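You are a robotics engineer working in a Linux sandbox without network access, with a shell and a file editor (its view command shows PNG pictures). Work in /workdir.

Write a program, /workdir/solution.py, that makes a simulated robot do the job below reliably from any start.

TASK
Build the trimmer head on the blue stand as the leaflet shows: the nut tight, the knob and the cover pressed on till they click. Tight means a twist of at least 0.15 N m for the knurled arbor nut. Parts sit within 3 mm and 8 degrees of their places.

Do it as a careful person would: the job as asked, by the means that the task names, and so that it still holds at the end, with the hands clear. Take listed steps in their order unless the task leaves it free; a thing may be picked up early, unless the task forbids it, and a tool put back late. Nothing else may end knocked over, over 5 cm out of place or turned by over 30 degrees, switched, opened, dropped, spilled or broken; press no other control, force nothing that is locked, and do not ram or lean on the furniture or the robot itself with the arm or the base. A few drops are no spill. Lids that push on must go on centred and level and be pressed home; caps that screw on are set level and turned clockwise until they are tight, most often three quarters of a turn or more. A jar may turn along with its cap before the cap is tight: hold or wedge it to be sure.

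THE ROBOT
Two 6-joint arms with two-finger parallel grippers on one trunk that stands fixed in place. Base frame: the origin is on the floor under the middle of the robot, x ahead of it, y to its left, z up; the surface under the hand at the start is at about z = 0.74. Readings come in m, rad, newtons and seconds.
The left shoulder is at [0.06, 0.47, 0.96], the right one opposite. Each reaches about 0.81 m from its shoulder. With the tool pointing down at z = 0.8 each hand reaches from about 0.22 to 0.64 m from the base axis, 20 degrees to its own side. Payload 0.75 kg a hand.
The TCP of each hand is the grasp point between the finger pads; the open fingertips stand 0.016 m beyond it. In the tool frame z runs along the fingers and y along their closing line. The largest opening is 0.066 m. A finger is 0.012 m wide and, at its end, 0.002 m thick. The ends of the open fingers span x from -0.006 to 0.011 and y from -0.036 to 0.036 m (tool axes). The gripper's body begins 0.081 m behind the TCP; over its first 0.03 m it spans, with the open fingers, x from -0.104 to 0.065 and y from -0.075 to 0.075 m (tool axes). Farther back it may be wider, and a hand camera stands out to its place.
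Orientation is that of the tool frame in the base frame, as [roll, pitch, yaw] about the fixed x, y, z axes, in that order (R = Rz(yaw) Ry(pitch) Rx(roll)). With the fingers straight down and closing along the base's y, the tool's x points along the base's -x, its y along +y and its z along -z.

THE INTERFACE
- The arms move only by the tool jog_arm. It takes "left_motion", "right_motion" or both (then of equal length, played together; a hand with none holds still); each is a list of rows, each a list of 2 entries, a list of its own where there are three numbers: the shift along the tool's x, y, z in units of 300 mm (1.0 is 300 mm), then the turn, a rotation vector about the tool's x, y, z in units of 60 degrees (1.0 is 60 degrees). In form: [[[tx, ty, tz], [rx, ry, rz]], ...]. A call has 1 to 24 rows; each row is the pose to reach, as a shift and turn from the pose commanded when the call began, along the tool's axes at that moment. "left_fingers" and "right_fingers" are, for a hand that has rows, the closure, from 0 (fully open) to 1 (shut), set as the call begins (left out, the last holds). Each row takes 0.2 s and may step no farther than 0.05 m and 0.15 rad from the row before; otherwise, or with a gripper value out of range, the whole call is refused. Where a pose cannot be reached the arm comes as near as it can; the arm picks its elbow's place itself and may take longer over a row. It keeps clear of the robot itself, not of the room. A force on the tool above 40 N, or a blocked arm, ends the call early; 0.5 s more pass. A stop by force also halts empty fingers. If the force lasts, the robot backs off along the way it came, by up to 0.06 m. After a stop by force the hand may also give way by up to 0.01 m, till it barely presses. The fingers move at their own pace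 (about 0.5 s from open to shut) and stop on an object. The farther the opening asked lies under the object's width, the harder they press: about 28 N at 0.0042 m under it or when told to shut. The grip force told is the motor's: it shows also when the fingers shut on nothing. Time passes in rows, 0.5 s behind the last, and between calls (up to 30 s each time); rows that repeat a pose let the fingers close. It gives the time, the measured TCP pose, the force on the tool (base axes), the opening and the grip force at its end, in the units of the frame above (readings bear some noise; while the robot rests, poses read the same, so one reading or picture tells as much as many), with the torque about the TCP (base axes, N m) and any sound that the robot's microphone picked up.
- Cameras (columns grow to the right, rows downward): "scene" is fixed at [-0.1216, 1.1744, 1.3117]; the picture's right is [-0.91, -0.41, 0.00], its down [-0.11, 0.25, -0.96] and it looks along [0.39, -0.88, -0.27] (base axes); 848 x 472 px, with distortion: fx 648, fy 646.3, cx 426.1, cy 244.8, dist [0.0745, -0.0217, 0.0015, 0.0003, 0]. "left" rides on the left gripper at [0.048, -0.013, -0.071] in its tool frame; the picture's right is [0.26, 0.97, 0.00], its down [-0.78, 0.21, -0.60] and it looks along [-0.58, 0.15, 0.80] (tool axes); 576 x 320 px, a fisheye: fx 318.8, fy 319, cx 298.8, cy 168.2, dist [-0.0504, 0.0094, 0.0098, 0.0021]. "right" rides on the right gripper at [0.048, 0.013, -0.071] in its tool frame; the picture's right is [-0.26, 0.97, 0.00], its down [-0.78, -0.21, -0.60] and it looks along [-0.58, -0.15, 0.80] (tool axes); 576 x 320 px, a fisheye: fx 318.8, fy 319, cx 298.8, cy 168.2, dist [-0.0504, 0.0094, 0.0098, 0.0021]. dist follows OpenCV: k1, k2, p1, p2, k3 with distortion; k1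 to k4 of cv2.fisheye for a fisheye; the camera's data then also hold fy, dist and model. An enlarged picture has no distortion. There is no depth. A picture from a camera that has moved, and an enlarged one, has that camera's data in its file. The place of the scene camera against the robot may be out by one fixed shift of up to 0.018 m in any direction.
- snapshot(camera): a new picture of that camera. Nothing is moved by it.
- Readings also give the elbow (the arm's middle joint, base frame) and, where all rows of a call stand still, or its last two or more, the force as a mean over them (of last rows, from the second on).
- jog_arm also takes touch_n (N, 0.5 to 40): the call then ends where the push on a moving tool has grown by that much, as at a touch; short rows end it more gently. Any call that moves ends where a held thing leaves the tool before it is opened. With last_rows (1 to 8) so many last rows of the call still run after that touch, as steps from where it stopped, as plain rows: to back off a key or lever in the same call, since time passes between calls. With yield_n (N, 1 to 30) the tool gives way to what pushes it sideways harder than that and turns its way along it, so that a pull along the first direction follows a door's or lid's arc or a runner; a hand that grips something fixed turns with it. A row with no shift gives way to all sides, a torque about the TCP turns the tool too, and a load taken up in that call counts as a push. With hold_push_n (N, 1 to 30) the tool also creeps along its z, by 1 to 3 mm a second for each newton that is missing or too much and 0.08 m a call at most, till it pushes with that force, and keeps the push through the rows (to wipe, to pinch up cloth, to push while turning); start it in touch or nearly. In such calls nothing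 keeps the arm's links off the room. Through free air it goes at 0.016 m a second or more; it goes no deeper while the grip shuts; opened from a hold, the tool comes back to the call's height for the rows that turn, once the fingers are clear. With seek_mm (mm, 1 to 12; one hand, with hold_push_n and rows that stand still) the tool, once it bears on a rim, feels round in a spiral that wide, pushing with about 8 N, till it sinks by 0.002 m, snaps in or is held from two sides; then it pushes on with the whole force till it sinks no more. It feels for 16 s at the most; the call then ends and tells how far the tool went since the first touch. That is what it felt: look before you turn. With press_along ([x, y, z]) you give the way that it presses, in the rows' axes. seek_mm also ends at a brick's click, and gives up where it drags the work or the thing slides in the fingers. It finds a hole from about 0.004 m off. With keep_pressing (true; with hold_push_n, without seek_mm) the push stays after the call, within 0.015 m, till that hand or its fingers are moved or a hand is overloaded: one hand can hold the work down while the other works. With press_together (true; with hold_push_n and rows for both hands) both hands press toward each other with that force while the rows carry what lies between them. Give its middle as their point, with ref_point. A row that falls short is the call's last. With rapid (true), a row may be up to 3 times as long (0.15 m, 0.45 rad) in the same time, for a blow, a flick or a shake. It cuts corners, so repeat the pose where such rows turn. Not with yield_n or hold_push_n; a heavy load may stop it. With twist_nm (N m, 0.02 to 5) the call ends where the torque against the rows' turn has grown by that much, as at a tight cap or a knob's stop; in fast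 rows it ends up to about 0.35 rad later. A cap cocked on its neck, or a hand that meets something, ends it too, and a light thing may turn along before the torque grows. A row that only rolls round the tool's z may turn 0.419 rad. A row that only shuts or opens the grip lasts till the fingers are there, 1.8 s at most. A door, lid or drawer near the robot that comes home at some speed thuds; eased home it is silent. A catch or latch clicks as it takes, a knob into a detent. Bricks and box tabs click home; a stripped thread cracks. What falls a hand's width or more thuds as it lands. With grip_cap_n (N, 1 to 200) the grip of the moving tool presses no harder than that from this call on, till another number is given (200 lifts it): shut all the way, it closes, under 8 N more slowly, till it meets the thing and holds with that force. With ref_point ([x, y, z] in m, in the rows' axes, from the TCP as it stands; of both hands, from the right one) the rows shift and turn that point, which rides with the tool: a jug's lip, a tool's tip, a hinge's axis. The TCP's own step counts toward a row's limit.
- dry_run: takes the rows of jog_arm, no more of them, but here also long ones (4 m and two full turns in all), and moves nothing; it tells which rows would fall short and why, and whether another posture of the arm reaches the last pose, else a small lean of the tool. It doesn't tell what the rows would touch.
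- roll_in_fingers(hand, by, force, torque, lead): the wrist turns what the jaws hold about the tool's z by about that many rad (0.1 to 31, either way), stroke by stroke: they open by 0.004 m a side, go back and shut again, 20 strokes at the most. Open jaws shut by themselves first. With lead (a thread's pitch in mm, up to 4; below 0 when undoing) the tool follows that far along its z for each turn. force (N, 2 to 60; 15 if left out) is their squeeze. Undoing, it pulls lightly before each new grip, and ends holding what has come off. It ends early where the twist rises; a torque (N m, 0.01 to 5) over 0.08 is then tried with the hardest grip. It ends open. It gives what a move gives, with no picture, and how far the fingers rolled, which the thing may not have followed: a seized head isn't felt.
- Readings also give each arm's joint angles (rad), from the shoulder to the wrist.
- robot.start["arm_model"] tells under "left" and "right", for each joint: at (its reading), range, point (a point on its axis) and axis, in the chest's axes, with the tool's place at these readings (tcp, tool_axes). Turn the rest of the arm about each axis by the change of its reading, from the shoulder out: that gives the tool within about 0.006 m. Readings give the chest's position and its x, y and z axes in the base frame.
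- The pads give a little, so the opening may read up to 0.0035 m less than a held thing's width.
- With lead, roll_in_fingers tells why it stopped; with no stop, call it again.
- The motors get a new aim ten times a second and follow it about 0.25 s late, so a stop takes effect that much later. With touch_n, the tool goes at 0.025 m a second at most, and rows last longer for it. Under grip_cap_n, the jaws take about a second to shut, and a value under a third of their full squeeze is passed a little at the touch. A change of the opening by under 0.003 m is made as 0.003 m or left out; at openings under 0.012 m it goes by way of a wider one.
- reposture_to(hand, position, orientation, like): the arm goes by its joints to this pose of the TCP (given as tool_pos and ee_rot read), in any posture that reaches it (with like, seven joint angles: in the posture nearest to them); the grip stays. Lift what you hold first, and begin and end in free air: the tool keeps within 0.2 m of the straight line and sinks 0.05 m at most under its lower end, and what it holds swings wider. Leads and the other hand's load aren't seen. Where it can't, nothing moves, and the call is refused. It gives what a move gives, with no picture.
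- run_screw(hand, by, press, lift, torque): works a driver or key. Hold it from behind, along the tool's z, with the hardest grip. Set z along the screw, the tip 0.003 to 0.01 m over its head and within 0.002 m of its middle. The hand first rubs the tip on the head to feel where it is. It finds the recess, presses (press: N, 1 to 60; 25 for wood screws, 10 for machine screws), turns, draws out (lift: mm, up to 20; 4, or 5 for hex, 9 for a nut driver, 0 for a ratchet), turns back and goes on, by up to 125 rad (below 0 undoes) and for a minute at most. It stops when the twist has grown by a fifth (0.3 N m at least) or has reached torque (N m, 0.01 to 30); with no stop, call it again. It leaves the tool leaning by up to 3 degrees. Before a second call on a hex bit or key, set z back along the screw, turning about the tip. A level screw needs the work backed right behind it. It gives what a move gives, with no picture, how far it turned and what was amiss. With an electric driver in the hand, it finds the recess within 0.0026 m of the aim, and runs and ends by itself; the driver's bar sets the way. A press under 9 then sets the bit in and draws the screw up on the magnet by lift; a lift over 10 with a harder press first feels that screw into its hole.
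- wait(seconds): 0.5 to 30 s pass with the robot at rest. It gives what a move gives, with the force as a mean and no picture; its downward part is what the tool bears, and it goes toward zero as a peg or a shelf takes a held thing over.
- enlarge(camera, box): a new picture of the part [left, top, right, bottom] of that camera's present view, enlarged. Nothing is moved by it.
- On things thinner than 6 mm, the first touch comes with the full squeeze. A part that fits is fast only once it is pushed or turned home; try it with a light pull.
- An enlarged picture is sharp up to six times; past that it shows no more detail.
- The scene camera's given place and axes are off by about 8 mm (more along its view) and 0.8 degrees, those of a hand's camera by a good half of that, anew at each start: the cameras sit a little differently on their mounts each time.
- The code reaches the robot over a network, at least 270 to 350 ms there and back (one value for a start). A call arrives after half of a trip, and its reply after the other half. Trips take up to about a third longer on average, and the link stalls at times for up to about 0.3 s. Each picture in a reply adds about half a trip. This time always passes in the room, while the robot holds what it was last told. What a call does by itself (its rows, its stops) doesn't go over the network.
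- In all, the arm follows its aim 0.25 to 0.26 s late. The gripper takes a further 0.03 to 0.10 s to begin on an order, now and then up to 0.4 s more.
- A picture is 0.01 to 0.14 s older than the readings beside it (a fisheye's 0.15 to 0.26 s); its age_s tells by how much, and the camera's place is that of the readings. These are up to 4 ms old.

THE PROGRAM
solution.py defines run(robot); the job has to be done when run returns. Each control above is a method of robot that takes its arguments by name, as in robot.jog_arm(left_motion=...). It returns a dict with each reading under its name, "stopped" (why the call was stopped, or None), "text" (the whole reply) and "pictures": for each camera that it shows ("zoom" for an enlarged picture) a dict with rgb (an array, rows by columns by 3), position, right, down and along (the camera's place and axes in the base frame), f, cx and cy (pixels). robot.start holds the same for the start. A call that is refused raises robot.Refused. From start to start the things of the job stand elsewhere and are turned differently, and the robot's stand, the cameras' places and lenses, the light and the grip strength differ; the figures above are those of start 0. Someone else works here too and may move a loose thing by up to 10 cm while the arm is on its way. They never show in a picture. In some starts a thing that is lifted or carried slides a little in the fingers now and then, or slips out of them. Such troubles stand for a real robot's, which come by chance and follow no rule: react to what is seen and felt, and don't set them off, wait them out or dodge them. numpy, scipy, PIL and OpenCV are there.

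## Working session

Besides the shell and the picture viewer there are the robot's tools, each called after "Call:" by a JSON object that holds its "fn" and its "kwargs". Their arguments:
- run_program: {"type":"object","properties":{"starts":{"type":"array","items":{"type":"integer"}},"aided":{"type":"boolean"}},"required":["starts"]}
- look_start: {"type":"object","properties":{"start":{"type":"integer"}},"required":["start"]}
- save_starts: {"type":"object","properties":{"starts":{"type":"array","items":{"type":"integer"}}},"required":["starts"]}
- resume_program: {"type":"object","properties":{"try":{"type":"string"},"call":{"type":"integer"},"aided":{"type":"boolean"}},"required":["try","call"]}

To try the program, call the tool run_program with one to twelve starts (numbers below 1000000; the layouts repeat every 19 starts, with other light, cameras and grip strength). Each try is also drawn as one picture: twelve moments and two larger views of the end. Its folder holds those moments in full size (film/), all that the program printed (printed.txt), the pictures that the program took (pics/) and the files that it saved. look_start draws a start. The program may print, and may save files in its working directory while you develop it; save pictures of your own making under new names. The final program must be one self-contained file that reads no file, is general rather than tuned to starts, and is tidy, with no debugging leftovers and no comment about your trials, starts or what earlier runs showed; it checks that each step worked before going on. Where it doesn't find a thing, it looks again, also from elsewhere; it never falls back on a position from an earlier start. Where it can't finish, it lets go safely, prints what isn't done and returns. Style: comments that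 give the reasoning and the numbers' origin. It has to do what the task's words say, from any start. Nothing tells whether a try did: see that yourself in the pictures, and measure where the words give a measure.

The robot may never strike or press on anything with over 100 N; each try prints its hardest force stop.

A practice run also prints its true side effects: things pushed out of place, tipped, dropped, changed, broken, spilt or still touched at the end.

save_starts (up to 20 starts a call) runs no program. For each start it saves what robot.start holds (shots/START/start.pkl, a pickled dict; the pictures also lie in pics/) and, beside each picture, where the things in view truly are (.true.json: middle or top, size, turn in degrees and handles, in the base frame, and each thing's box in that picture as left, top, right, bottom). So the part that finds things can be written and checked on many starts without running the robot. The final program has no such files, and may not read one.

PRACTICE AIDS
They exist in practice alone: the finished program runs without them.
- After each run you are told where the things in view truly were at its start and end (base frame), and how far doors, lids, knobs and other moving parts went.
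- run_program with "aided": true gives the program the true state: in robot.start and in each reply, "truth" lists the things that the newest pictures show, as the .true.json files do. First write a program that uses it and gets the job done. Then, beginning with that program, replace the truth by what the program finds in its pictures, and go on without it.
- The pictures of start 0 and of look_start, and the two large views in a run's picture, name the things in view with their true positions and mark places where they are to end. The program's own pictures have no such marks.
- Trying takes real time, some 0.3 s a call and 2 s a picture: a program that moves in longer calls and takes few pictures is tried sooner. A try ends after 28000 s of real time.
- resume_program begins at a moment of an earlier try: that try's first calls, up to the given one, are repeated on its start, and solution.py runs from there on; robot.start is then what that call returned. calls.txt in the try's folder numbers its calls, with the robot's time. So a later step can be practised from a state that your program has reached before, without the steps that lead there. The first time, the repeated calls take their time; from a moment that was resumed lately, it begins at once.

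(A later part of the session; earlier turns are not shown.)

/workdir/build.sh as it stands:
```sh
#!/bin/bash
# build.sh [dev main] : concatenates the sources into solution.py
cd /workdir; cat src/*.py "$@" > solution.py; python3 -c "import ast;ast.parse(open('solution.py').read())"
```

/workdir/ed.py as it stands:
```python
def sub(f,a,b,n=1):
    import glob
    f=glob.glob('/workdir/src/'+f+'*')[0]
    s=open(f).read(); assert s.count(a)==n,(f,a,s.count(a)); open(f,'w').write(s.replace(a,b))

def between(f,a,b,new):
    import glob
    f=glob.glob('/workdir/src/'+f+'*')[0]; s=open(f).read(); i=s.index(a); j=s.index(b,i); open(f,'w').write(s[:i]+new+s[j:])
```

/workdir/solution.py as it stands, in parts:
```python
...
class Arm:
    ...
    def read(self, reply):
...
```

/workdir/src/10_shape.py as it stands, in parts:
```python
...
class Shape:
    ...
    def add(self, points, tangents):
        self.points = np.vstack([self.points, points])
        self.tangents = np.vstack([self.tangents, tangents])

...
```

```bash
cd /workdir && cat > /tmp/e.py <<'E'
from ed import sub
sub('80','''        # After such a stop the hand swings back and loosens the nut, so the last stroke has none.
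''','''        # After such a stop the hand swings back and may loosen the nut, so the last stroke has
        # none. It goes on till the pads slip on the knurl, which takes 0.20 to 0.25 N m.
''')
E
PYTHONPATH=. python3 /tmp/e.py; ./build.sh; python3 -m py_compile solution.py; wc -l solution.py; awk 'length>115{print FILENAME": "FNR": "length}' solution.py; python3 -m pyflakes solution.py 2>&1 | head; python3 - <<'E'
import ast,re,collections
s=open('/workdir/solution.py').read(); t=ast.parse(s)
names=set()
for n in ast.walk(t):
    if isinstance(n,(ast.FunctionDef,ast.ClassDef)): names.add(n.name)
    if isinstance(n,ast.Name) and isinstance(n.ctx,ast.Store): names.add(n.id)
    if isinstance(n,ast.Attribute) and isinstance(n.ctx,ast.Store): names.add(n.attr)
    if isinstance(n,ast.arg): names.add(n.arg)
print([n for n in names if len(re.findall(r'\b'+n+r'\b',s))<2])
for f in ast.walk(t):
    if isinstance(f,ast.FunctionDef):
        st={n.id for n in ast.walk(f) if isinstance(n,ast.Name) and isinstance(n.ctx,ast.Store)}|{a.arg for a in f.args.args}
        ld={n.id for n in ast.walk(f) if isinstance(n,ast.Name) and isinstance(n.ctx,ast.Load)}
        u=st-ld-{'_','self'}
        if u: print(f.name,u)
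E
grep -n -i -E "\b(start [0-9]|run [0-9]|trial|debug|todo|truth|open\(|print\()" solution.py; cat src/10_shape.py
```

```text
2259 solution.py
python3.13: No module named pyflakes
['run']
2258:        print(f"Not done: {left}. Last trouble: {trouble}")

# ----------------------------------------------------------------------- part models

# How a part can rest on a flat top, as turns from upright.
UPRIGHT, UPSIDE_DOWN = np.eye(3), rot([0, np.pi, 0])
ON_X = [rot([0, side * np.pi / 2, 0]) for side in (1, -1)]
ON_Y = [rot([side * np.pi / 2, 0, 0]) for side in (1, -1)]


class Shape:
    """The edges that a part shows in a picture, and the solids that it is made of (mm).
    Its origin is the middle of its underside."""

    def __init__(self, name, colour, spacing, fold=0, rests=(UPRIGHT,)):
        self.name, self.colour, self.rests = name, colour, rests
        self.spacing = spacing      # between the sampled points of an edge
        self.fold = fold            # how often its look repeats round its z; 0 for always
        self.round = fold < 2       # it may be gripped and seated at any turn
        self.either_end = False     # it may be seated with either end up
        self.ends_alike = False     # it may not, though its ends differ only by small chamfers
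        self.sure = 0.5             # true fits score 0.6 to 0.9, chance ones up to 0.4
        self.points = np.zeros((0, 3))
        self.tangents = np.zeros((0, 3))
        self.walls = []             # (r, low z, high z): their outlines depend on the view
        self.brows = []             # rounded rims (r, z), which show only as an outline
        self.tubes = []             # (inner r, outer r, low z, high z)
        self.boxes, self.cuts = [], []

    @cached_property
    def height(self):
        return max([tube[3] for tube in self.tubes] + [hi[2] for _, hi in self.boxes]) * MM

    @cached_property
    def radius(self):
        return max([tube[1] for tube in self.tubes] + [norm(hi[:2]) for _, hi in self.boxes]) * MM

    @cached_property
    def extent(self):
        """The radius of a ball round the middle that holds the part."""
        return float(np.hypot(self.radius, self.height / 2))

    @cached_property
    def skin(self):
        """Points of the surface, a millimetre apart, in metres."""
        r, h = int(self.radius / MM) + 2, int(self.height / MM) + 3
        grid = np.mgrid[-r:r + 1, -r:r + 1, -1:h].transpose(1, 2, 3, 0).astype(np.float32)
        solid = self.holds(grid, 0.4)
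        core = np.all([np.roll(solid, step, axis) for step, axis in product((1, -1), range(3))], 0)
        return grid[solid & ~core] * MM

    @cached_property
    def lumps(self):
        """Sets of points whose convex hulls make up the silhouette."""
        return [self.skin[::11]]

    def middle(self, T):
        return apply(T, UP * self.height / 2)

    def centred(self, R, middle):
        """The pose with this turn and this middle."""
        return pose(R, middle) @ shift(z=-self.height / 2)

    def flipped(self, T):
        return self.centred(T[:3, :3] @ UPSIDE_DOWN, self.middle(T))

    def drop(self, R):
        """How far the lowest point lies under the middle when the part is turned by R."""
        return float(R[2, 2] * self.height / 2 - (self.skin @ R[2]).min())

    def rested(self, T):
        """T set exactly as the part rests on a flat top; None if it is tilted beyond a fit's error."""
        for rest in self.rests:
            up = T[:3, :3] @ rest[2]
            if self.round and abs(rest[2, 2]) < 0.5:
                up = UP - T[:3, 2] * T[2, 2]
            if between(up, UP) < 4 * DEG:
                return self.centred(swing(up, UP) @ T[:3, :3], self.middle(T))
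        return None

    def nearest(self, seat, T):
        """Of the poses that are as good as seat, the one nearest to T."""
        if self.either_end and T[:3, 2] @ seat[:3, 2] < 0:
            seat = self.flipped(seat)
        D = inv(seat) @ T
        turn = np.arctan2(D[1, 0] - D[0, 1], D[0, 0] + D[1, 1])
        return seat @ spin(turn if self.round else turn - wrap(turn, np.pi))

    # --- edges

    def add(self, points, tangents):
        self.points = np.vstack([self.points, points])
        self.tangents = np.vstack([self.tangents, tangents])

    def ring(self, r, z, keep=None):
        n = max(12, int(2 * np.pi * round(r) / self.spacing))
        a = (np.arange(n) + 0.5) * 2 * np.pi / n
        if keep:
            a = a[keep(a)]
        self.add(np.c_[r * np.cos(a), r * np.sin(a), 0 * a + z], np.c_[-np.sin(a), np.cos(a), 0 * a])

    def path(self, *corners):
        for a, b in zip(np.array(corners, float), np.array(corners[1:], float)):
            n = max(2, int(round(norm(b - a)) / self.spacing))
            self.add(a + np.outer((np.arange(n) + 0.5) / n, b - a), np.tile(unit(b - a), (n, 1)))

    def rectangle(self, x, y, z):
        self.path((x, y, z), (-x, y, z), (-x, -y, z), (x, -y, z), (x, y, z))

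    def edges(self, eye):
        """Edge points and their directions for a camera at eye (part frame, mm)."""
        points, tangents = [self.points], [self.tangents]
        for r, z0, z1 in self.walls:
            if norm(eye[:2]) > 1.15 * r:
                n = max(2, int(round(z1 - z0) / self.spacing))
                z = z0 + (np.arange(n) + 0.5) / n * (z1 - z0)
                for side in (-1, 1):
                    a = heading(eye) + side * np.arccos(r / norm(eye[:2]))
                    points.append(r * flat(a) + np.outer(z, UP))
                    tangents.append(np.tile(UP, (n, 1)))
        for r, z in self.brows:
            a = np.arange(0, 2 * np.pi, self.spacing / r)
            a = a[eye[0] * np.cos(a) + eye[1] * np.sin(a) < r]
            points.append(np.c_[r * np.cos(a), r * np.sin(a), 0 * a + z])
            tangents.append(np.c_[-np.sin(a), np.cos(a), 0 * a])
        return np.vstack(points), np.vstack(tangents)

    # --- solids

    def holds(self, P, grow=0.0):
        """Which points (part frame, mm) lie in the part, grown by so much."""
        r, z = np.hypot(P[..., 0], P[..., 1]), P[..., 2]
        inside = np.zeros(r.shape, bool)
        for r0, r1, z0, z1 in self.tubes:
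            inside |= (r >= r0 - grow * (r0 > 0)) & (r < r1 + grow) & (z > z0 - grow) & (z < z1 + grow)
        for lo, hi in self.boxes:
            inside |= in_box(P, lo, hi, grow)
        for lo, hi in self.cuts:
            inside &= ~in_box(P, lo, hi, -grow)
        return inside

    def hides(self, P, grow):
        return self.holds(P, grow)


def in_box(P, lo, hi, grow):
    inside = True
    for k in range(3):
        inside = inside & (P[..., k] > lo[k] - grow) & (P[..., k] < hi[k] + grow)
    return inside
```

Call:
{"fn": "run_program", "kwargs": {"starts": [1900,1901,1902,1903,1904,1905,1906,1907,1908,1909,1910,1911]}}

```text
start 1900: the program ran to its end; ended at 1594 s after 689 calls; force stops 0; side effects: none; picture: runs/045_start1900/film.png
truly, at the start (base frame, m): arbor stand middle [0.446, 0.034, 0.766], turned -2.0 degrees; head housing middle [0.525, 0.275, 0.77], turned -133.0 degrees; line eyelet middle [0.324, 0.24, 0.745], turned 158.0 degrees; line eyelet middle [0.327, 0.016, 0.75], turned -173.0 degrees; clamp washer middle [0.43, 0.35, 0.758], turned -114.0 degrees; bump spring middle [0.346, -0.144, 0.763], turned 82.0 degrees; wound line spool middle [0.445, -0.171, 0.774], turned 46.0 degrees; knurled arbor nut middle [0.449, 0.172, 0.757], turned -102.0 degrees; bump knob middle [0.287, -0.103, 0.757], turned -65.0 degrees; head cover middle [0.413, -0.292, 0.761], turned -100.0 degrees; spool board middle [0.376, -0.194, 0.744], turned -97.0 degrees; housing board middle [0.458, 0.272, 0.748], turned -114.0 degrees
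truly, at the end (base frame, m): arbor stand middle [0.449, 0.036, 0.766], turned 2.0 degrees; head housing middle [0.449, 0.036, 0.791], turned -176.0 degrees; line eyelet middle [0.403, 0.033, 0.793], turned 4.0 degrees; line eyelet middle [0.494, 0.04, 0.793], turned -176.0 degrees; clamp washer middle [0.449, 0.036, 0.776], turned -161.0 degrees; bump spring middle [0.448, 0.037, 0.792], turned 36.0 degrees; wound line spool middle [0.448, 0.038, 0.807], turned 36.0 degrees; knurled arbor nut middle [0.449, 0.036, 0.786], turned -115.0 degrees; bump knob middle [0.448, 0.038, 0.835], turned -165.0 degrees; head cover middle [0.449, 0.036, 0.817], turned 8.0 degrees; green work t-shirt middle [0.611, -0.506, 0.8], its own corners (two of the hem, then the upper outer ends) [[0.656, -0.427, 0.747], [0.634, -0.465, 0.746], [0.577, -0.426, 0.763], [0.594, -0.423, 0.746]], the middle of its top edge [0.601, -0.524, 0.841], 10% lying open; housing board middle [0.458, 0.272, 0.748], turned -114.0 degrees; small laundry basket middle [0.606, -0.512, 0.785], turned -97.0 degrees; spool board middle [0.376, -0.194, 0.744], turned -97.0 degrees

start 1901: the program ran to its end; ended at 1510 s after 660 calls; force stops 0; side effects: none; picture: runs/045_start1901/film.png
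truly, at the start (base frame, m): arbor stand middle [0.508, -0.002, 0.766], turned 177.0 degrees; head housing middle [0.499, 0.142, 0.77], turned 179.0 degrees; line eyelet middle [0.331, 0.199, 0.749], turned -101.0 degrees; line eyelet middle [0.421, 0.127, 0.75], turned -49.0 degrees; clamp washer middle [0.388, 0.309, 0.758], turned -92.0 degrees; bump spring middle [0.342, -0.307, 0.763], turned -42.0 degrees; wound line spool middle [0.528, -0.148, 0.772], turned -130.0 degrees; knurled arbor nut middle [0.376, 0.072, 0.748], turned -169.0 degrees; bump knob middle [0.353, -0.104, 0.76], turned 176.0 degrees; head cover middle [0.447, -0.287, 0.761], turned -177.0 degrees; housing board middle [0.444, 0.247, 0.748], turned -92.0 degrees; spool board middle [0.426, -0.213, 0.744], turned -92.0 degrees; trimmer head leaflet middle [0.706, -0.016, 0.873], turned -90.0 degrees
truly, at the end (base frame, m): arbor stand middle [0.503, -0.008, 0.766], turned 179.0 degrees; head housing middle [0.504, -0.008, 0.791], turned 178.0 degrees; line eyelet middle [0.549, -0.01, 0.793], turned -2.0 degrees; line eyelet middle [0.458, -0.007, 0.793], turned 178.0 degrees; clamp washer middle [0.504, -0.008, 0.776], turned 164.0 degrees; bump spring middle [0.502, -0.009, 0.792], turned -2.0 degrees; wound line spool middle [0.502, -0.009, 0.807], turned -165.0 degrees; knurled arbor nut middle [0.503, -0.008, 0.786], turned -151.0 degrees; bump knob middle [0.502, -0.009, 0.835], turned 174.0 degrees; head cover middle [0.504, -0.008, 0.817], turned -167.0 degrees; housing board middle [0.443, 0.247, 0.748], turned -92.0 degrees; spool board middle [0.426, -0.213, 0.744], turned -92.0 degrees

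start 1902: the program ran to its end; ended at 1386 s after 596 calls; force stops 0; side effects: none; picture: runs/045_start1902/film.png
truly, at the start (base frame, m): arbor stand middle [0.417, -0.171, 0.766], turned -162.0 degrees; head housing middle [0.562, 0.063, 0.77], turned 157.0 degrees; line eyelet middle [0.398, 0.085, 0.75], turned -60.0 degrees; line eyelet middle [0.416, -0.014, 0.759], turned -121.0 degrees; clamp washer middle [0.473, 0.131, 0.758], turned -120.0 degrees; bump spring middle [0.266, -0.328, 0.763], turned 82.0 degrees; wound line spool middle [0.366, -0.342, 0.774], turned -85.0 degrees; knurled arbor nut middle [0.394, 0.035, 0.757], turned 112.0 degrees; bump knob middle [0.304, -0.258, 0.76], turned -134.0 degrees; head cover middle [0.26, -0.467, 0.759], turned 79.0 degrees; trimmer head leaflet middle [0.612, -0.287, 0.873], turned -118.0 degrees; housing board middle [0.492, 0.05, 0.748], turned -120.0 degrees; spool board middle [0.259, -0.347, 0.744], turned -120.0 degrees
truly, at the end (base frame, m): arbor stand middle [0.417, -0.172, 0.766], turned -162.0 degrees; head housing middle [0.417, -0.171, 0.791], turned 18.0 degrees; line eyelet middle [0.461, -0.156, 0.793], turned 18.0 degrees; line eyelet middle [0.374, -0.186, 0.793], turned -162.0 degrees; clamp washer middle [0.417, -0.172, 0.776], turned -173.0 degrees; bump spring middle [0.418, -0.171, 0.792], turned 96.0 degrees; wound line spool middle [0.417, -0.172, 0.807], turned -86.0 degrees; knurled arbor nut middle [0.417, -0.172, 0.786], turned 119.0 degrees; bump knob middle [0.417, -0.172, 0.835], turned -137.0 degrees; head cover middle [0.417, -0.171, 0.817], turned 55.0 degrees; spool board middle [0.259, -0.347, 0.744], turned -120.0 degrees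; green work t-shirt middle [0.361, -0.735, 0.8], its own corners (two of the hem, then the upper outer ends) [[0.433, -0.679, 0.747], [0.398, -0.705, 0.746], [0.36, -0.648, 0.763], [0.378, -0.651, 0.746]], the middle of its top edge [0.345, -0.747, 0.841], 10% lying open; small laundry basket middle [0.354, -0.738, 0.785], turned -120.0 degrees; trimmer head leaflet middle [0.612, -0.287, 0.873], turned -118.0 degrees

start 1903: the program ran to its end; ended at 1321 s after 595 calls; force stops 0; side effects: none; picture: runs/045_start1903/film.png
truly, at the start (base frame, m): arbor stand middle [0.478, -0.036, 0.766], turned 93.0 degrees; head housing middle [0.54, 0.22, 0.77], turned 73.0 degrees; line eyelet middle [0.531, 0.118, 0.759], turned 72.0 degrees; line eyelet middle [0.391, 0.119, 0.759], turned -130.0 degrees; clamp washer middle [0.393, 0.262, 0.758], turned -86.0 degrees; bump spring middle [0.397, -0.198, 0.763], turned 42.0 degrees; wound line spool middle [0.566, -0.155, 0.774], turned -78.0 degrees; knurled arbor nut middle [0.443, 0.098, 0.757], turned -72.0 degrees; bump knob middle [0.415, -0.262, 0.76], turned 79.0 degrees; head cover middle [0.537, -0.328, 0.761], turned 121.0 degrees; spool board middle [0.484, -0.254, 0.744], turned -86.0 degrees; housing board middle [0.455, 0.205, 0.748], turned -86.0 degrees; trimmer head leaflet middle [0.762, -0.07, 0.873], turned -78.0 degrees
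truly, at the end (base frame, m): arbor stand middle [0.477, -0.036, 0.766], turned 97.0 degrees; head housing middle [0.477, -0.036, 0.791], turned 97.0 degrees; line eyelet middle [0.471, 0.009, 0.793], turned 97.0 degrees; line eyelet middle [0.482, -0.081, 0.793], turned 97.0 degrees; clamp washer middle [0.477, -0.036, 0.776], turned -173.0 degrees; bump spring middle [0.476, -0.036, 0.792], turned 35.0 degrees; wound line spool middle [0.476, -0.036, 0.807], turned -63.0 degrees; knurled arbor nut middle [0.477, -0.036, 0.786], turned -52.0 degrees; bump knob middle [0.476, -0.036, 0.835], turned 104.0 degrees; head cover middle [0.477, -0.036, 0.817], turned 148.0 degrees; spool board middle [0.484, -0.254, 0.744], turned -86.0 degrees; housing board middle [0.455, 0.205, 0.748], turned -86.0 degrees

start 1904: the program ran to its end; ended at 1450 s after 633 calls; force stops 0; side effects: none; picture: runs/045_start1904/film.png
truly, at the start (base frame, m): arbor stand middle [0.554, 0.057, 0.766], turned 129.0 degrees; head housing middle [0.604, 0.345, 0.768], turned -75.0 degrees; line eyelet middle [0.445, 0.379, 0.759], turned 24.0 degrees; line eyelet middle [0.435, 0.019, 0.75], turned -100.0 degrees; clamp washer middle [0.443, 0.336, 0.758], turned -86.0 degrees; bump spring middle [0.43, -0.257, 0.763], turned 104.0 degrees; wound line spool middle [0.601, -0.111, 0.773], turned -63.0 degrees; knurled arbor nut middle [0.459, 0.188, 0.757], turned 123.0 degrees; bump knob middle [0.414, -0.056, 0.757], turned -96.0 degrees; head cover middle [0.561, -0.283, 0.759], turned 97.0 degrees; housing board middle [0.505, 0.28, 0.748], turned -86.0 degrees; spool board middle [0.501, -0.176, 0.744], turned -91.0 degrees
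truly, at the end (base frame, m): arbor stand middle [0.553, 0.057, 0.766], turned 125.0 degrees; head housing middle [0.553, 0.057, 0.791], turned -53.0 degrees; line eyelet middle [0.58, 0.021, 0.793], turned -53.0 degrees; line eyelet middle [0.525, 0.094, 0.793], turned -53.0 degrees; clamp washer middle [0.552, 0.058, 0.776], turned -176.0 degrees; bump spring middle [0.551, 0.058, 0.792], turned 42.0 degrees; wound line spool middle [0.551, 0.058, 0.807], turned 5.0 degrees; knurled arbor nut middle [0.553, 0.057, 0.786], turned 105.0 degrees; bump knob middle [0.551, 0.058, 0.835], turned -144.0 degrees; head cover middle [0.553, 0.057, 0.817], turned -144.0 degrees; housing board middle [0.505, 0.28, 0.748], turned -86.0 degrees

start 1905: the program ran to its end; ended at 1451 s after 641 calls; force stops 0; side effects: none; picture: runs/045_start1905/film.png
truly, at the start (base frame, m): arbor stand middle [0.56, 0.057, 0.766], turned 104.0 degrees; head housing middle [0.52, 0.361, 0.769], turned 168.0 degrees; line eyelet middle [0.56, 0.213, 0.745], turned 110.0 degrees; line eyelet middle [0.427, 0.099, 0.75], turned 134.0 degrees; clamp washer middle [0.368, 0.332, 0.758], turned -77.0 degrees; bump spring middle [0.498, -0.08, 0.763], turned 98.0 degrees; wound line spool middle [0.585, -0.101, 0.774], turned -80.0 degrees; knurled arbor nut middle [0.416, 0.157, 0.748], turned 140.0 degrees; bump knob middle [0.472, -0.162, 0.76], turned 103.0 degrees; head cover middle [0.625, -0.217, 0.761], turned 176.0 degrees; housing board middle [0.438, 0.287, 0.748], turned -77.0 degrees; spool board middle [0.56, -0.166, 0.744], turned -80.0 degrees
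truly, at the end (base frame, m): arbor stand middle [0.563, 0.056, 0.766], turned 108.0 degrees; head housing middle [0.563, 0.056, 0.791], turned 108.0 degrees; line eyelet middle [0.549, 0.099, 0.793], turned 108.0 degrees; line eyelet middle [0.577, 0.013, 0.793], turned 108.0 degrees; clamp washer middle [0.563, 0.056, 0.776], turned -173.0 degrees; bump spring middle [0.562, 0.056, 0.792], turned 96.0 degrees; wound line spool middle [0.562, 0.056, 0.807], turned -51.0 degrees; knurled arbor nut middle [0.563, 0.056, 0.786], turned 173.0 degrees; bump knob middle [0.562, 0.056, 0.835], turned 167.0 degrees; head cover middle [0.563, 0.056, 0.817], turned -146.0 degrees; housing board middle [0.438, 0.287, 0.748], turned -77.0 degrees

start 1906: the program ran to its end; ended at 1224 s after 515 calls; force stops 0; side effects: none; picture: runs/045_start1906/film.png
truly, at the start (base frame, m): arbor stand middle [0.426, -0.083, 0.766], turned 16.0 degrees; head housing middle [0.473, 0.227, 0.77], turned -86.0 degrees; line eyelet middle [0.347, 0.166, 0.759], turned -64.0 degrees; line eyelet middle [0.331, 0.103, 0.759], turned 64.0 degrees; clamp washer middle [0.359, 0.22, 0.758], turned -96.0 degrees; bump spring middle [0.279, -0.165, 0.763], turned 78.0 degrees; wound line spool middle [0.348, -0.225, 0.774], turned -21.0 degrees; knurled arbor nut middle [0.422, 0.05, 0.757], turned -73.0 degrees; bump knob middle [0.222, -0.337, 0.76], turned -110.0 degrees; head cover middle [0.407, -0.381, 0.758], turned 36.0 degrees; housing board middle [0.41, 0.154, 0.748], turned -96.0 degrees; spool board middle [0.322, -0.283, 0.744], turned -100.0 degrees; trimmer head leaflet middle [0.685, -0.016, 0.873], turned -91.0 degrees
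truly, at the end (base frame, m): arbor stand middle [0.426, -0.082, 0.766], turned 16.0 degrees; head housing middle [0.426, -0.082, 0.791], turned -165.0 degrees; line eyelet middle [0.469, -0.071, 0.793], turned 16.0 degrees; line eyelet middle [0.382, -0.094, 0.793], turned -165.0 degrees; clamp washer middle [0.425, -0.082, 0.776], turned -15.0 degrees; bump spring middle [0.426, -0.081, 0.792], turned 75.0 degrees; wound line spool middle [0.426, -0.082, 0.807], turned -10.0 degrees; knurled arbor nut middle [0.426, -0.082, 0.786], turned -78.0 degrees; bump knob middle [0.426, -0.082, 0.835], turned 122.0 degrees; head cover middle [0.426, -0.082, 0.817], turned -89.0 degrees; spool board middle [0.322, -0.283, 0.744], turned -100.0 degrees; green work t-shirt middle [0.554, -0.62, 0.8], its own corners (two of the hem, then the upper outer ends) [[0.604, -0.544, 0.747], [0.579, -0.58, 0.746], [0.525, -0.538, 0.763], [0.542, -0.536, 0.746]], the middle of its top edge [0.543, -0.637, 0.841], 10% lying open; small laundry basket middle [0.549, -0.626, 0.785], turned -101.0 degrees; housing board middle [0.41, 0.154, 0.748], turned -96.0 degrees

start 1907: the program ran to its end; ended at 1388 s after 610 calls; force stops 0; side effects: none; picture: runs/045_start1907/film.png
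truly, at the start (base frame, m): arbor stand middle [0.491, -0.013, 0.766], turned -174.0 degrees; head housing middle [0.507, 0.311, 0.769], turned 1.0 degrees; line eyelet middle [0.363, 0.217, 0.759], turned 134.0 degrees; line eyelet middle [0.448, 0.146, 0.759], turned 95.0 degrees; clamp washer middle [0.352, 0.276, 0.758], turned -78.0 degrees; bump spring middle [0.401, -0.126, 0.753], turned -145.0 degrees; wound line spool middle [0.541, -0.161, 0.774], turned -72.0 degrees; knurled arbor nut middle [0.394, 0.001, 0.748], turned 85.0 degrees; bump knob middle [0.458, -0.24, 0.76], turned -166.0 degrees; head cover middle [0.537, -0.339, 0.761], turned 7.0 degrees; spool board middle [0.527, -0.229, 0.744], turned -72.0 degrees; housing board middle [0.422, 0.23, 0.748], turned -78.0 degrees
truly, at the end (base frame, m): arbor stand middle [0.487, -0.016, 0.766], turned -174.0 degrees; head housing middle [0.488, -0.016, 0.791], turned -174.0 degrees; line eyelet middle [0.442, -0.021, 0.793], turned 6.0 degrees; line eyelet middle [0.533, -0.011, 0.793], turned 6.0 degrees; clamp washer middle [0.488, -0.015, 0.776], turned -178.0 degrees; bump spring middle [0.486, -0.016, 0.792], turned -109.0 degrees; wound line spool middle [0.486, -0.016, 0.807], turned -51.0 degrees; knurled arbor nut middle [0.487, -0.016, 0.786], turned 40.0 degrees; bump knob middle [0.486, -0.016, 0.835], turned -157.0 degrees; head cover middle [0.488, -0.016, 0.817], turned 47.0 degrees; housing board middle [0.422, 0.23, 0.748], turned -78.0 degrees; spool board middle [0.527, -0.229, 0.744], turned -72.0 degrees

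start 1908: the program ran to its end; ended at 1362 s after 592 calls; force stops 0; side effects: none; picture: runs/045_start1908/film.png
truly, at the start (base frame, m): arbor stand middle [0.49, -0.019, 0.766], turned -101.0 degrees; head housing middle [0.602, 0.26, 0.77], turned -15.0 degrees; line eyelet middle [0.611, 0.137, 0.759], turned 153.0 degrees; line eyelet middle [0.515, 0.076, 0.75], turned 83.0 degrees; clamp washer middle [0.495, 0.269, 0.758], turned -100.0 degrees; bump spring middle [0.395, -0.144, 0.763], turned 19.0 degrees; wound line spool middle [0.52, -0.156, 0.774], turned 157.0 degrees; knurled arbor nut middle [0.504, 0.188, 0.757], turned -124.0 degrees; bump knob middle [0.356, -0.272, 0.758], turned 30.0 degrees; head cover middle [0.479, -0.372, 0.761], turned -35.0 degrees; spool board middle [0.457, -0.253, 0.744], turned -100.0 degrees; housing board middle [0.541, 0.199, 0.748], turned -100.0 degrees
truly, at the end (base frame, m): arbor stand middle [0.487, -0.023, 0.766], turned -99.0 degrees; head housing middle [0.488, -0.022, 0.791], turned -99.0 degrees; line eyelet middle [0.48, -0.067, 0.793], turned 81.0 degrees; line eyelet middle [0.494, 0.022, 0.793], turned 81.0 degrees; clamp washer middle [0.488, -0.022, 0.776], turned -174.0 degrees; bump spring middle [0.486, -0.023, 0.792], turned 33.0 degrees; wound line spool middle [0.486, -0.023, 0.807], turned -177.0 degrees; knurled arbor nut middle [0.487, -0.023, 0.786], turned -121.0 degrees; bump knob middle [0.486, -0.023, 0.835], turned -87.0 degrees; head cover middle [0.488, -0.022, 0.817], turned 176.0 degrees; spool board middle [0.457, -0.253, 0.744], turned -100.0 degrees

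start 1909: the program ran to its end; ended at 1732 s after 696 calls; force stops 0; side effects: none; picture: runs/045_start1909/film.png
truly, at the start (base frame, m): arbor stand middle [0.348, -0.153, 0.766], turned -34.0 degrees; head housing middle [0.537, 0.127, 0.77], turned -103.0 degrees; line eyelet middle [0.534, -0.049, 0.745], turned 70.0 degrees; line eyelet middle [0.357, -0.027, 0.75], turned 76.0 degrees; clamp washer middle [0.407, 0.143, 0.758], turned -104.0 degrees; bump spring middle [0.264, -0.401, 0.763], turned 37.0 degrees; wound line spool middle [0.388, -0.314, 0.774], turned -87.0 degrees; knurled arbor nut middle [0.432, 0.052, 0.757], turned 75.0 degrees; bump knob middle [0.25, -0.459, 0.76], turned -126.0 degrees; head cover middle [0.374, -0.438, 0.761], turned -104.0 degrees; housing board middle [0.448, 0.071, 0.748], turned -104.0 degrees; spool board middle [0.353, -0.379, 0.744], turned -104.0 degrees; trimmer head leaflet middle [0.648, -0.248, 0.873], turned -99.0 degrees
truly, at the end (base frame, m): arbor stand middle [0.348, -0.152, 0.766], turned -34.0 degrees; head housing middle [0.348, -0.153, 0.791], turned 149.0 degrees; line eyelet middle [0.309, -0.129, 0.793], turned -31.0 degrees; line eyelet middle [0.387, -0.176, 0.793], turned 149.0 degrees; clamp washer middle [0.347, -0.153, 0.776], turned 175.0 degrees; bump spring middle [0.347, -0.153, 0.792], turned 63.0 degrees; wound line spool middle [0.347, -0.154, 0.807], turned -57.0 degrees; knurled arbor nut middle [0.348, -0.152, 0.786], turned -108.0 degrees; bump knob middle [0.347, -0.154, 0.835], turned -88.0 degrees; head cover middle [0.348, -0.153, 0.817], turned -25.0 degrees; spool board middle [0.353, -0.379, 0.744], turned -104.0 degrees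; green work t-shirt middle [0.541, -0.72, 0.8], its own corners (two of the hem, then the upper outer ends) [[0.595, -0.646, 0.747], [0.568, -0.681, 0.746], [0.516, -0.636, 0.763], [0.534, -0.634, 0.746]], the middle of its top edge [0.529, -0.736, 0.841], 10% lying open; small laundry basket middle [0.535, -0.725, 0.785], turned -104.0 degrees; trimmer head leaflet middle [0.648, -0.248, 0.873], turned -99.0 degrees

start 1910: the program ran to its end; ended at 1182 s after 517 calls; force stops 0; side effects: none; picture: runs/045_start1910/film.png
truly, at the start (base frame, m): arbor stand middle [0.382, 0.063, 0.766], turned 121.0 degrees; head housing middle [0.538, 0.391, 0.769], turned -120.0 degrees; line eyelet middle [0.553, 0.274, 0.759], turned -177.0 degrees; line eyelet middle [0.442, 0.269, 0.759], turned 147.0 degrees; clamp washer middle [0.414, 0.35, 0.758], turned -97.0 degrees; bump spring middle [0.352, -0.171, 0.763], turned 107.0 degrees; wound line spool middle [0.452, -0.118, 0.774], turned -97.0 degrees; knurled arbor nut middle [0.39, 0.239, 0.757], turned -138.0 degrees; bump knob middle [0.303, -0.246, 0.758], turned -172.0 degrees; head cover middle [0.439, -0.229, 0.761], turned -97.0 degrees; spool board middle [0.41, -0.174, 0.744], turned -97.0 degrees; housing board middle [0.465, 0.283, 0.748], turned -97.0 degrees
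truly, at the end (base frame, m): arbor stand middle [0.382, 0.063, 0.766], turned 121.0 degrees; head housing middle [0.382, 0.063, 0.791], turned -59.0 degrees; line eyelet middle [0.359, 0.102, 0.793], turned 121.0 degrees; line eyelet middle [0.405, 0.023, 0.793], turned -59.0 degrees; clamp washer middle [0.381, 0.063, 0.776], turned -124.0 degrees; bump spring middle [0.382, 0.063, 0.792], turned -164.0 degrees; wound line spool middle [0.381, 0.063, 0.807], turned -47.0 degrees; knurled arbor nut middle [0.382, 0.063, 0.786], turned -162.0 degrees; bump knob middle [0.381, 0.063, 0.835], turned 63.0 degrees; head cover middle [0.382, 0.063, 0.817], turned -11.0 degrees; housing board middle [0.465, 0.283, 0.748], turned -97.0 degrees; spool board middle [0.41, -0.174, 0.744], turned -97.0 degrees; green work t-shirt middle [0.659, -0.488, 0.8], its own corners (two of the hem, then the upper outer ends) [[0.703, -0.409, 0.747], [0.681, -0.447, 0.746], [0.624, -0.409, 0.763], [0.641, -0.405, 0.746]], the middle of its top edge [0.649, -0.506, 0.841], 10% lying open

start 1911: the program ran to its end; ended at 1248 s after 548 calls; force stops 0; side effects: none; picture: runs/045_start1911/film.png
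truly, at the start (base frame, m): arbor stand middle [0.349, -0.038, 0.766], turned 19.0 degrees; head housing middle [0.422, 0.274, 0.77], turned 1.0 degrees; line eyelet middle [0.483, 0.053, 0.745], turned -174.0 degrees; line eyelet middle [0.328, 0.128, 0.759], turned 114.0 degrees; clamp washer middle [0.308, 0.233, 0.758], turned -85.0 degrees; bump spring middle [0.321, -0.259, 0.763], turned -119.0 degrees; wound line spool middle [0.406, -0.185, 0.774], turned 140.0 degrees; knurled arbor nut middle [0.399, 0.149, 0.757], turned -152.0 degrees; bump knob middle [0.325, -0.377, 0.76], turned -179.0 degrees; head cover middle [0.447, -0.328, 0.761], turned -87.0 degrees; spool board middle [0.409, -0.278, 0.744], turned -87.0 degrees; housing board middle [0.371, 0.178, 0.748], turned -85.0 degrees; trimmer head leaflet middle [0.655, -0.031, 0.873], turned -88.0 degrees
truly, at the end (base frame, m): arbor stand middle [0.349, -0.038, 0.766], turned 18.0 degrees; head housing middle [0.35, -0.038, 0.791], turned 18.0 degrees; line eyelet middle [0.307, -0.052, 0.793], turned 18.0 degrees; line eyelet middle [0.393, -0.024, 0.793], turned 18.0 degrees; clamp washer middle [0.35, -0.037, 0.776], turned -159.0 degrees; bump spring middle [0.349, -0.038, 0.792], turned -97.0 degrees; wound line spool middle [0.349, -0.038, 0.807], turned 162.0 degrees; knurled arbor nut middle [0.349, -0.038, 0.786], turned -149.0 degrees; bump knob middle [0.349, -0.038, 0.835], turned -148.0 degrees; head cover middle [0.35, -0.038, 0.817], turned -19.0 degrees; spool board middle [0.409, -0.278, 0.744], turned -87.0 degrees; grey work shorts middle [0.622, 0.492, 0.78], its own corners (two of the hem, then the upper outer ends) [[0.588, 0.434, 0.747], [0.692, 0.405, 0.746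], [0.675, 0.593, 0.747], [0.556, 0.513, 0.746]], the middle of its top edge [0.53, 0.573, 0.746], 20% lying open; small laundry basket middle [0.624, 0.492, 0.785], turned -85.0 degrees; housing board middle [0.374, 0.181, 0.748], turned -84.0 degrees
```

```bash
cd /workdir && cp solution.py keep/solution045.py; head -c 600 runs/045_start1909/calls.txt; echo; grep -c . runs/045_start1909/calls.txt; grep -i -E "stopp|heard" runs/045_start1909/calls.txt | cut -c1-220 | head
```

```text
1 2.8 s reposture_to
2 4.4 s reposture_to
3 9.7 s jog_arm
4 10.1 s enlarge
5 13.4 s jog_arm
6 13.8 s snapshot
7 14.5 s enlarge
8 16.2 s enlarge
9 21.0 s jog_arm
10 21.5 s enlarge
11 25.6 s jog_arm
12 26.0 s enlarge
13 29.6 s jog_arm
14 29.9 s enlarge
15 33.4 s jog_arm
16 33.8 s enlarge
17 37.4 s jog_arm
18 37.8 s enlarge
19 41.2 s jog_arm
20 41.6 s enlarge
21 48.3 s jog_arm
22 52.4 s jog_arm
23 57.5 s jog_arm
24 57.9 s enlarge
25 61.3 s jog_arm
26 61.7 s enlarge
27 67.1 s jog_arm
28 67.5 s enlarge
29 71.8 s jog_arm
30 72.2 s enlarge
31 76.7 s jog_arm
32 77.0 s enlarge
33 81.3 s jog_arm
34 81.7
696
```

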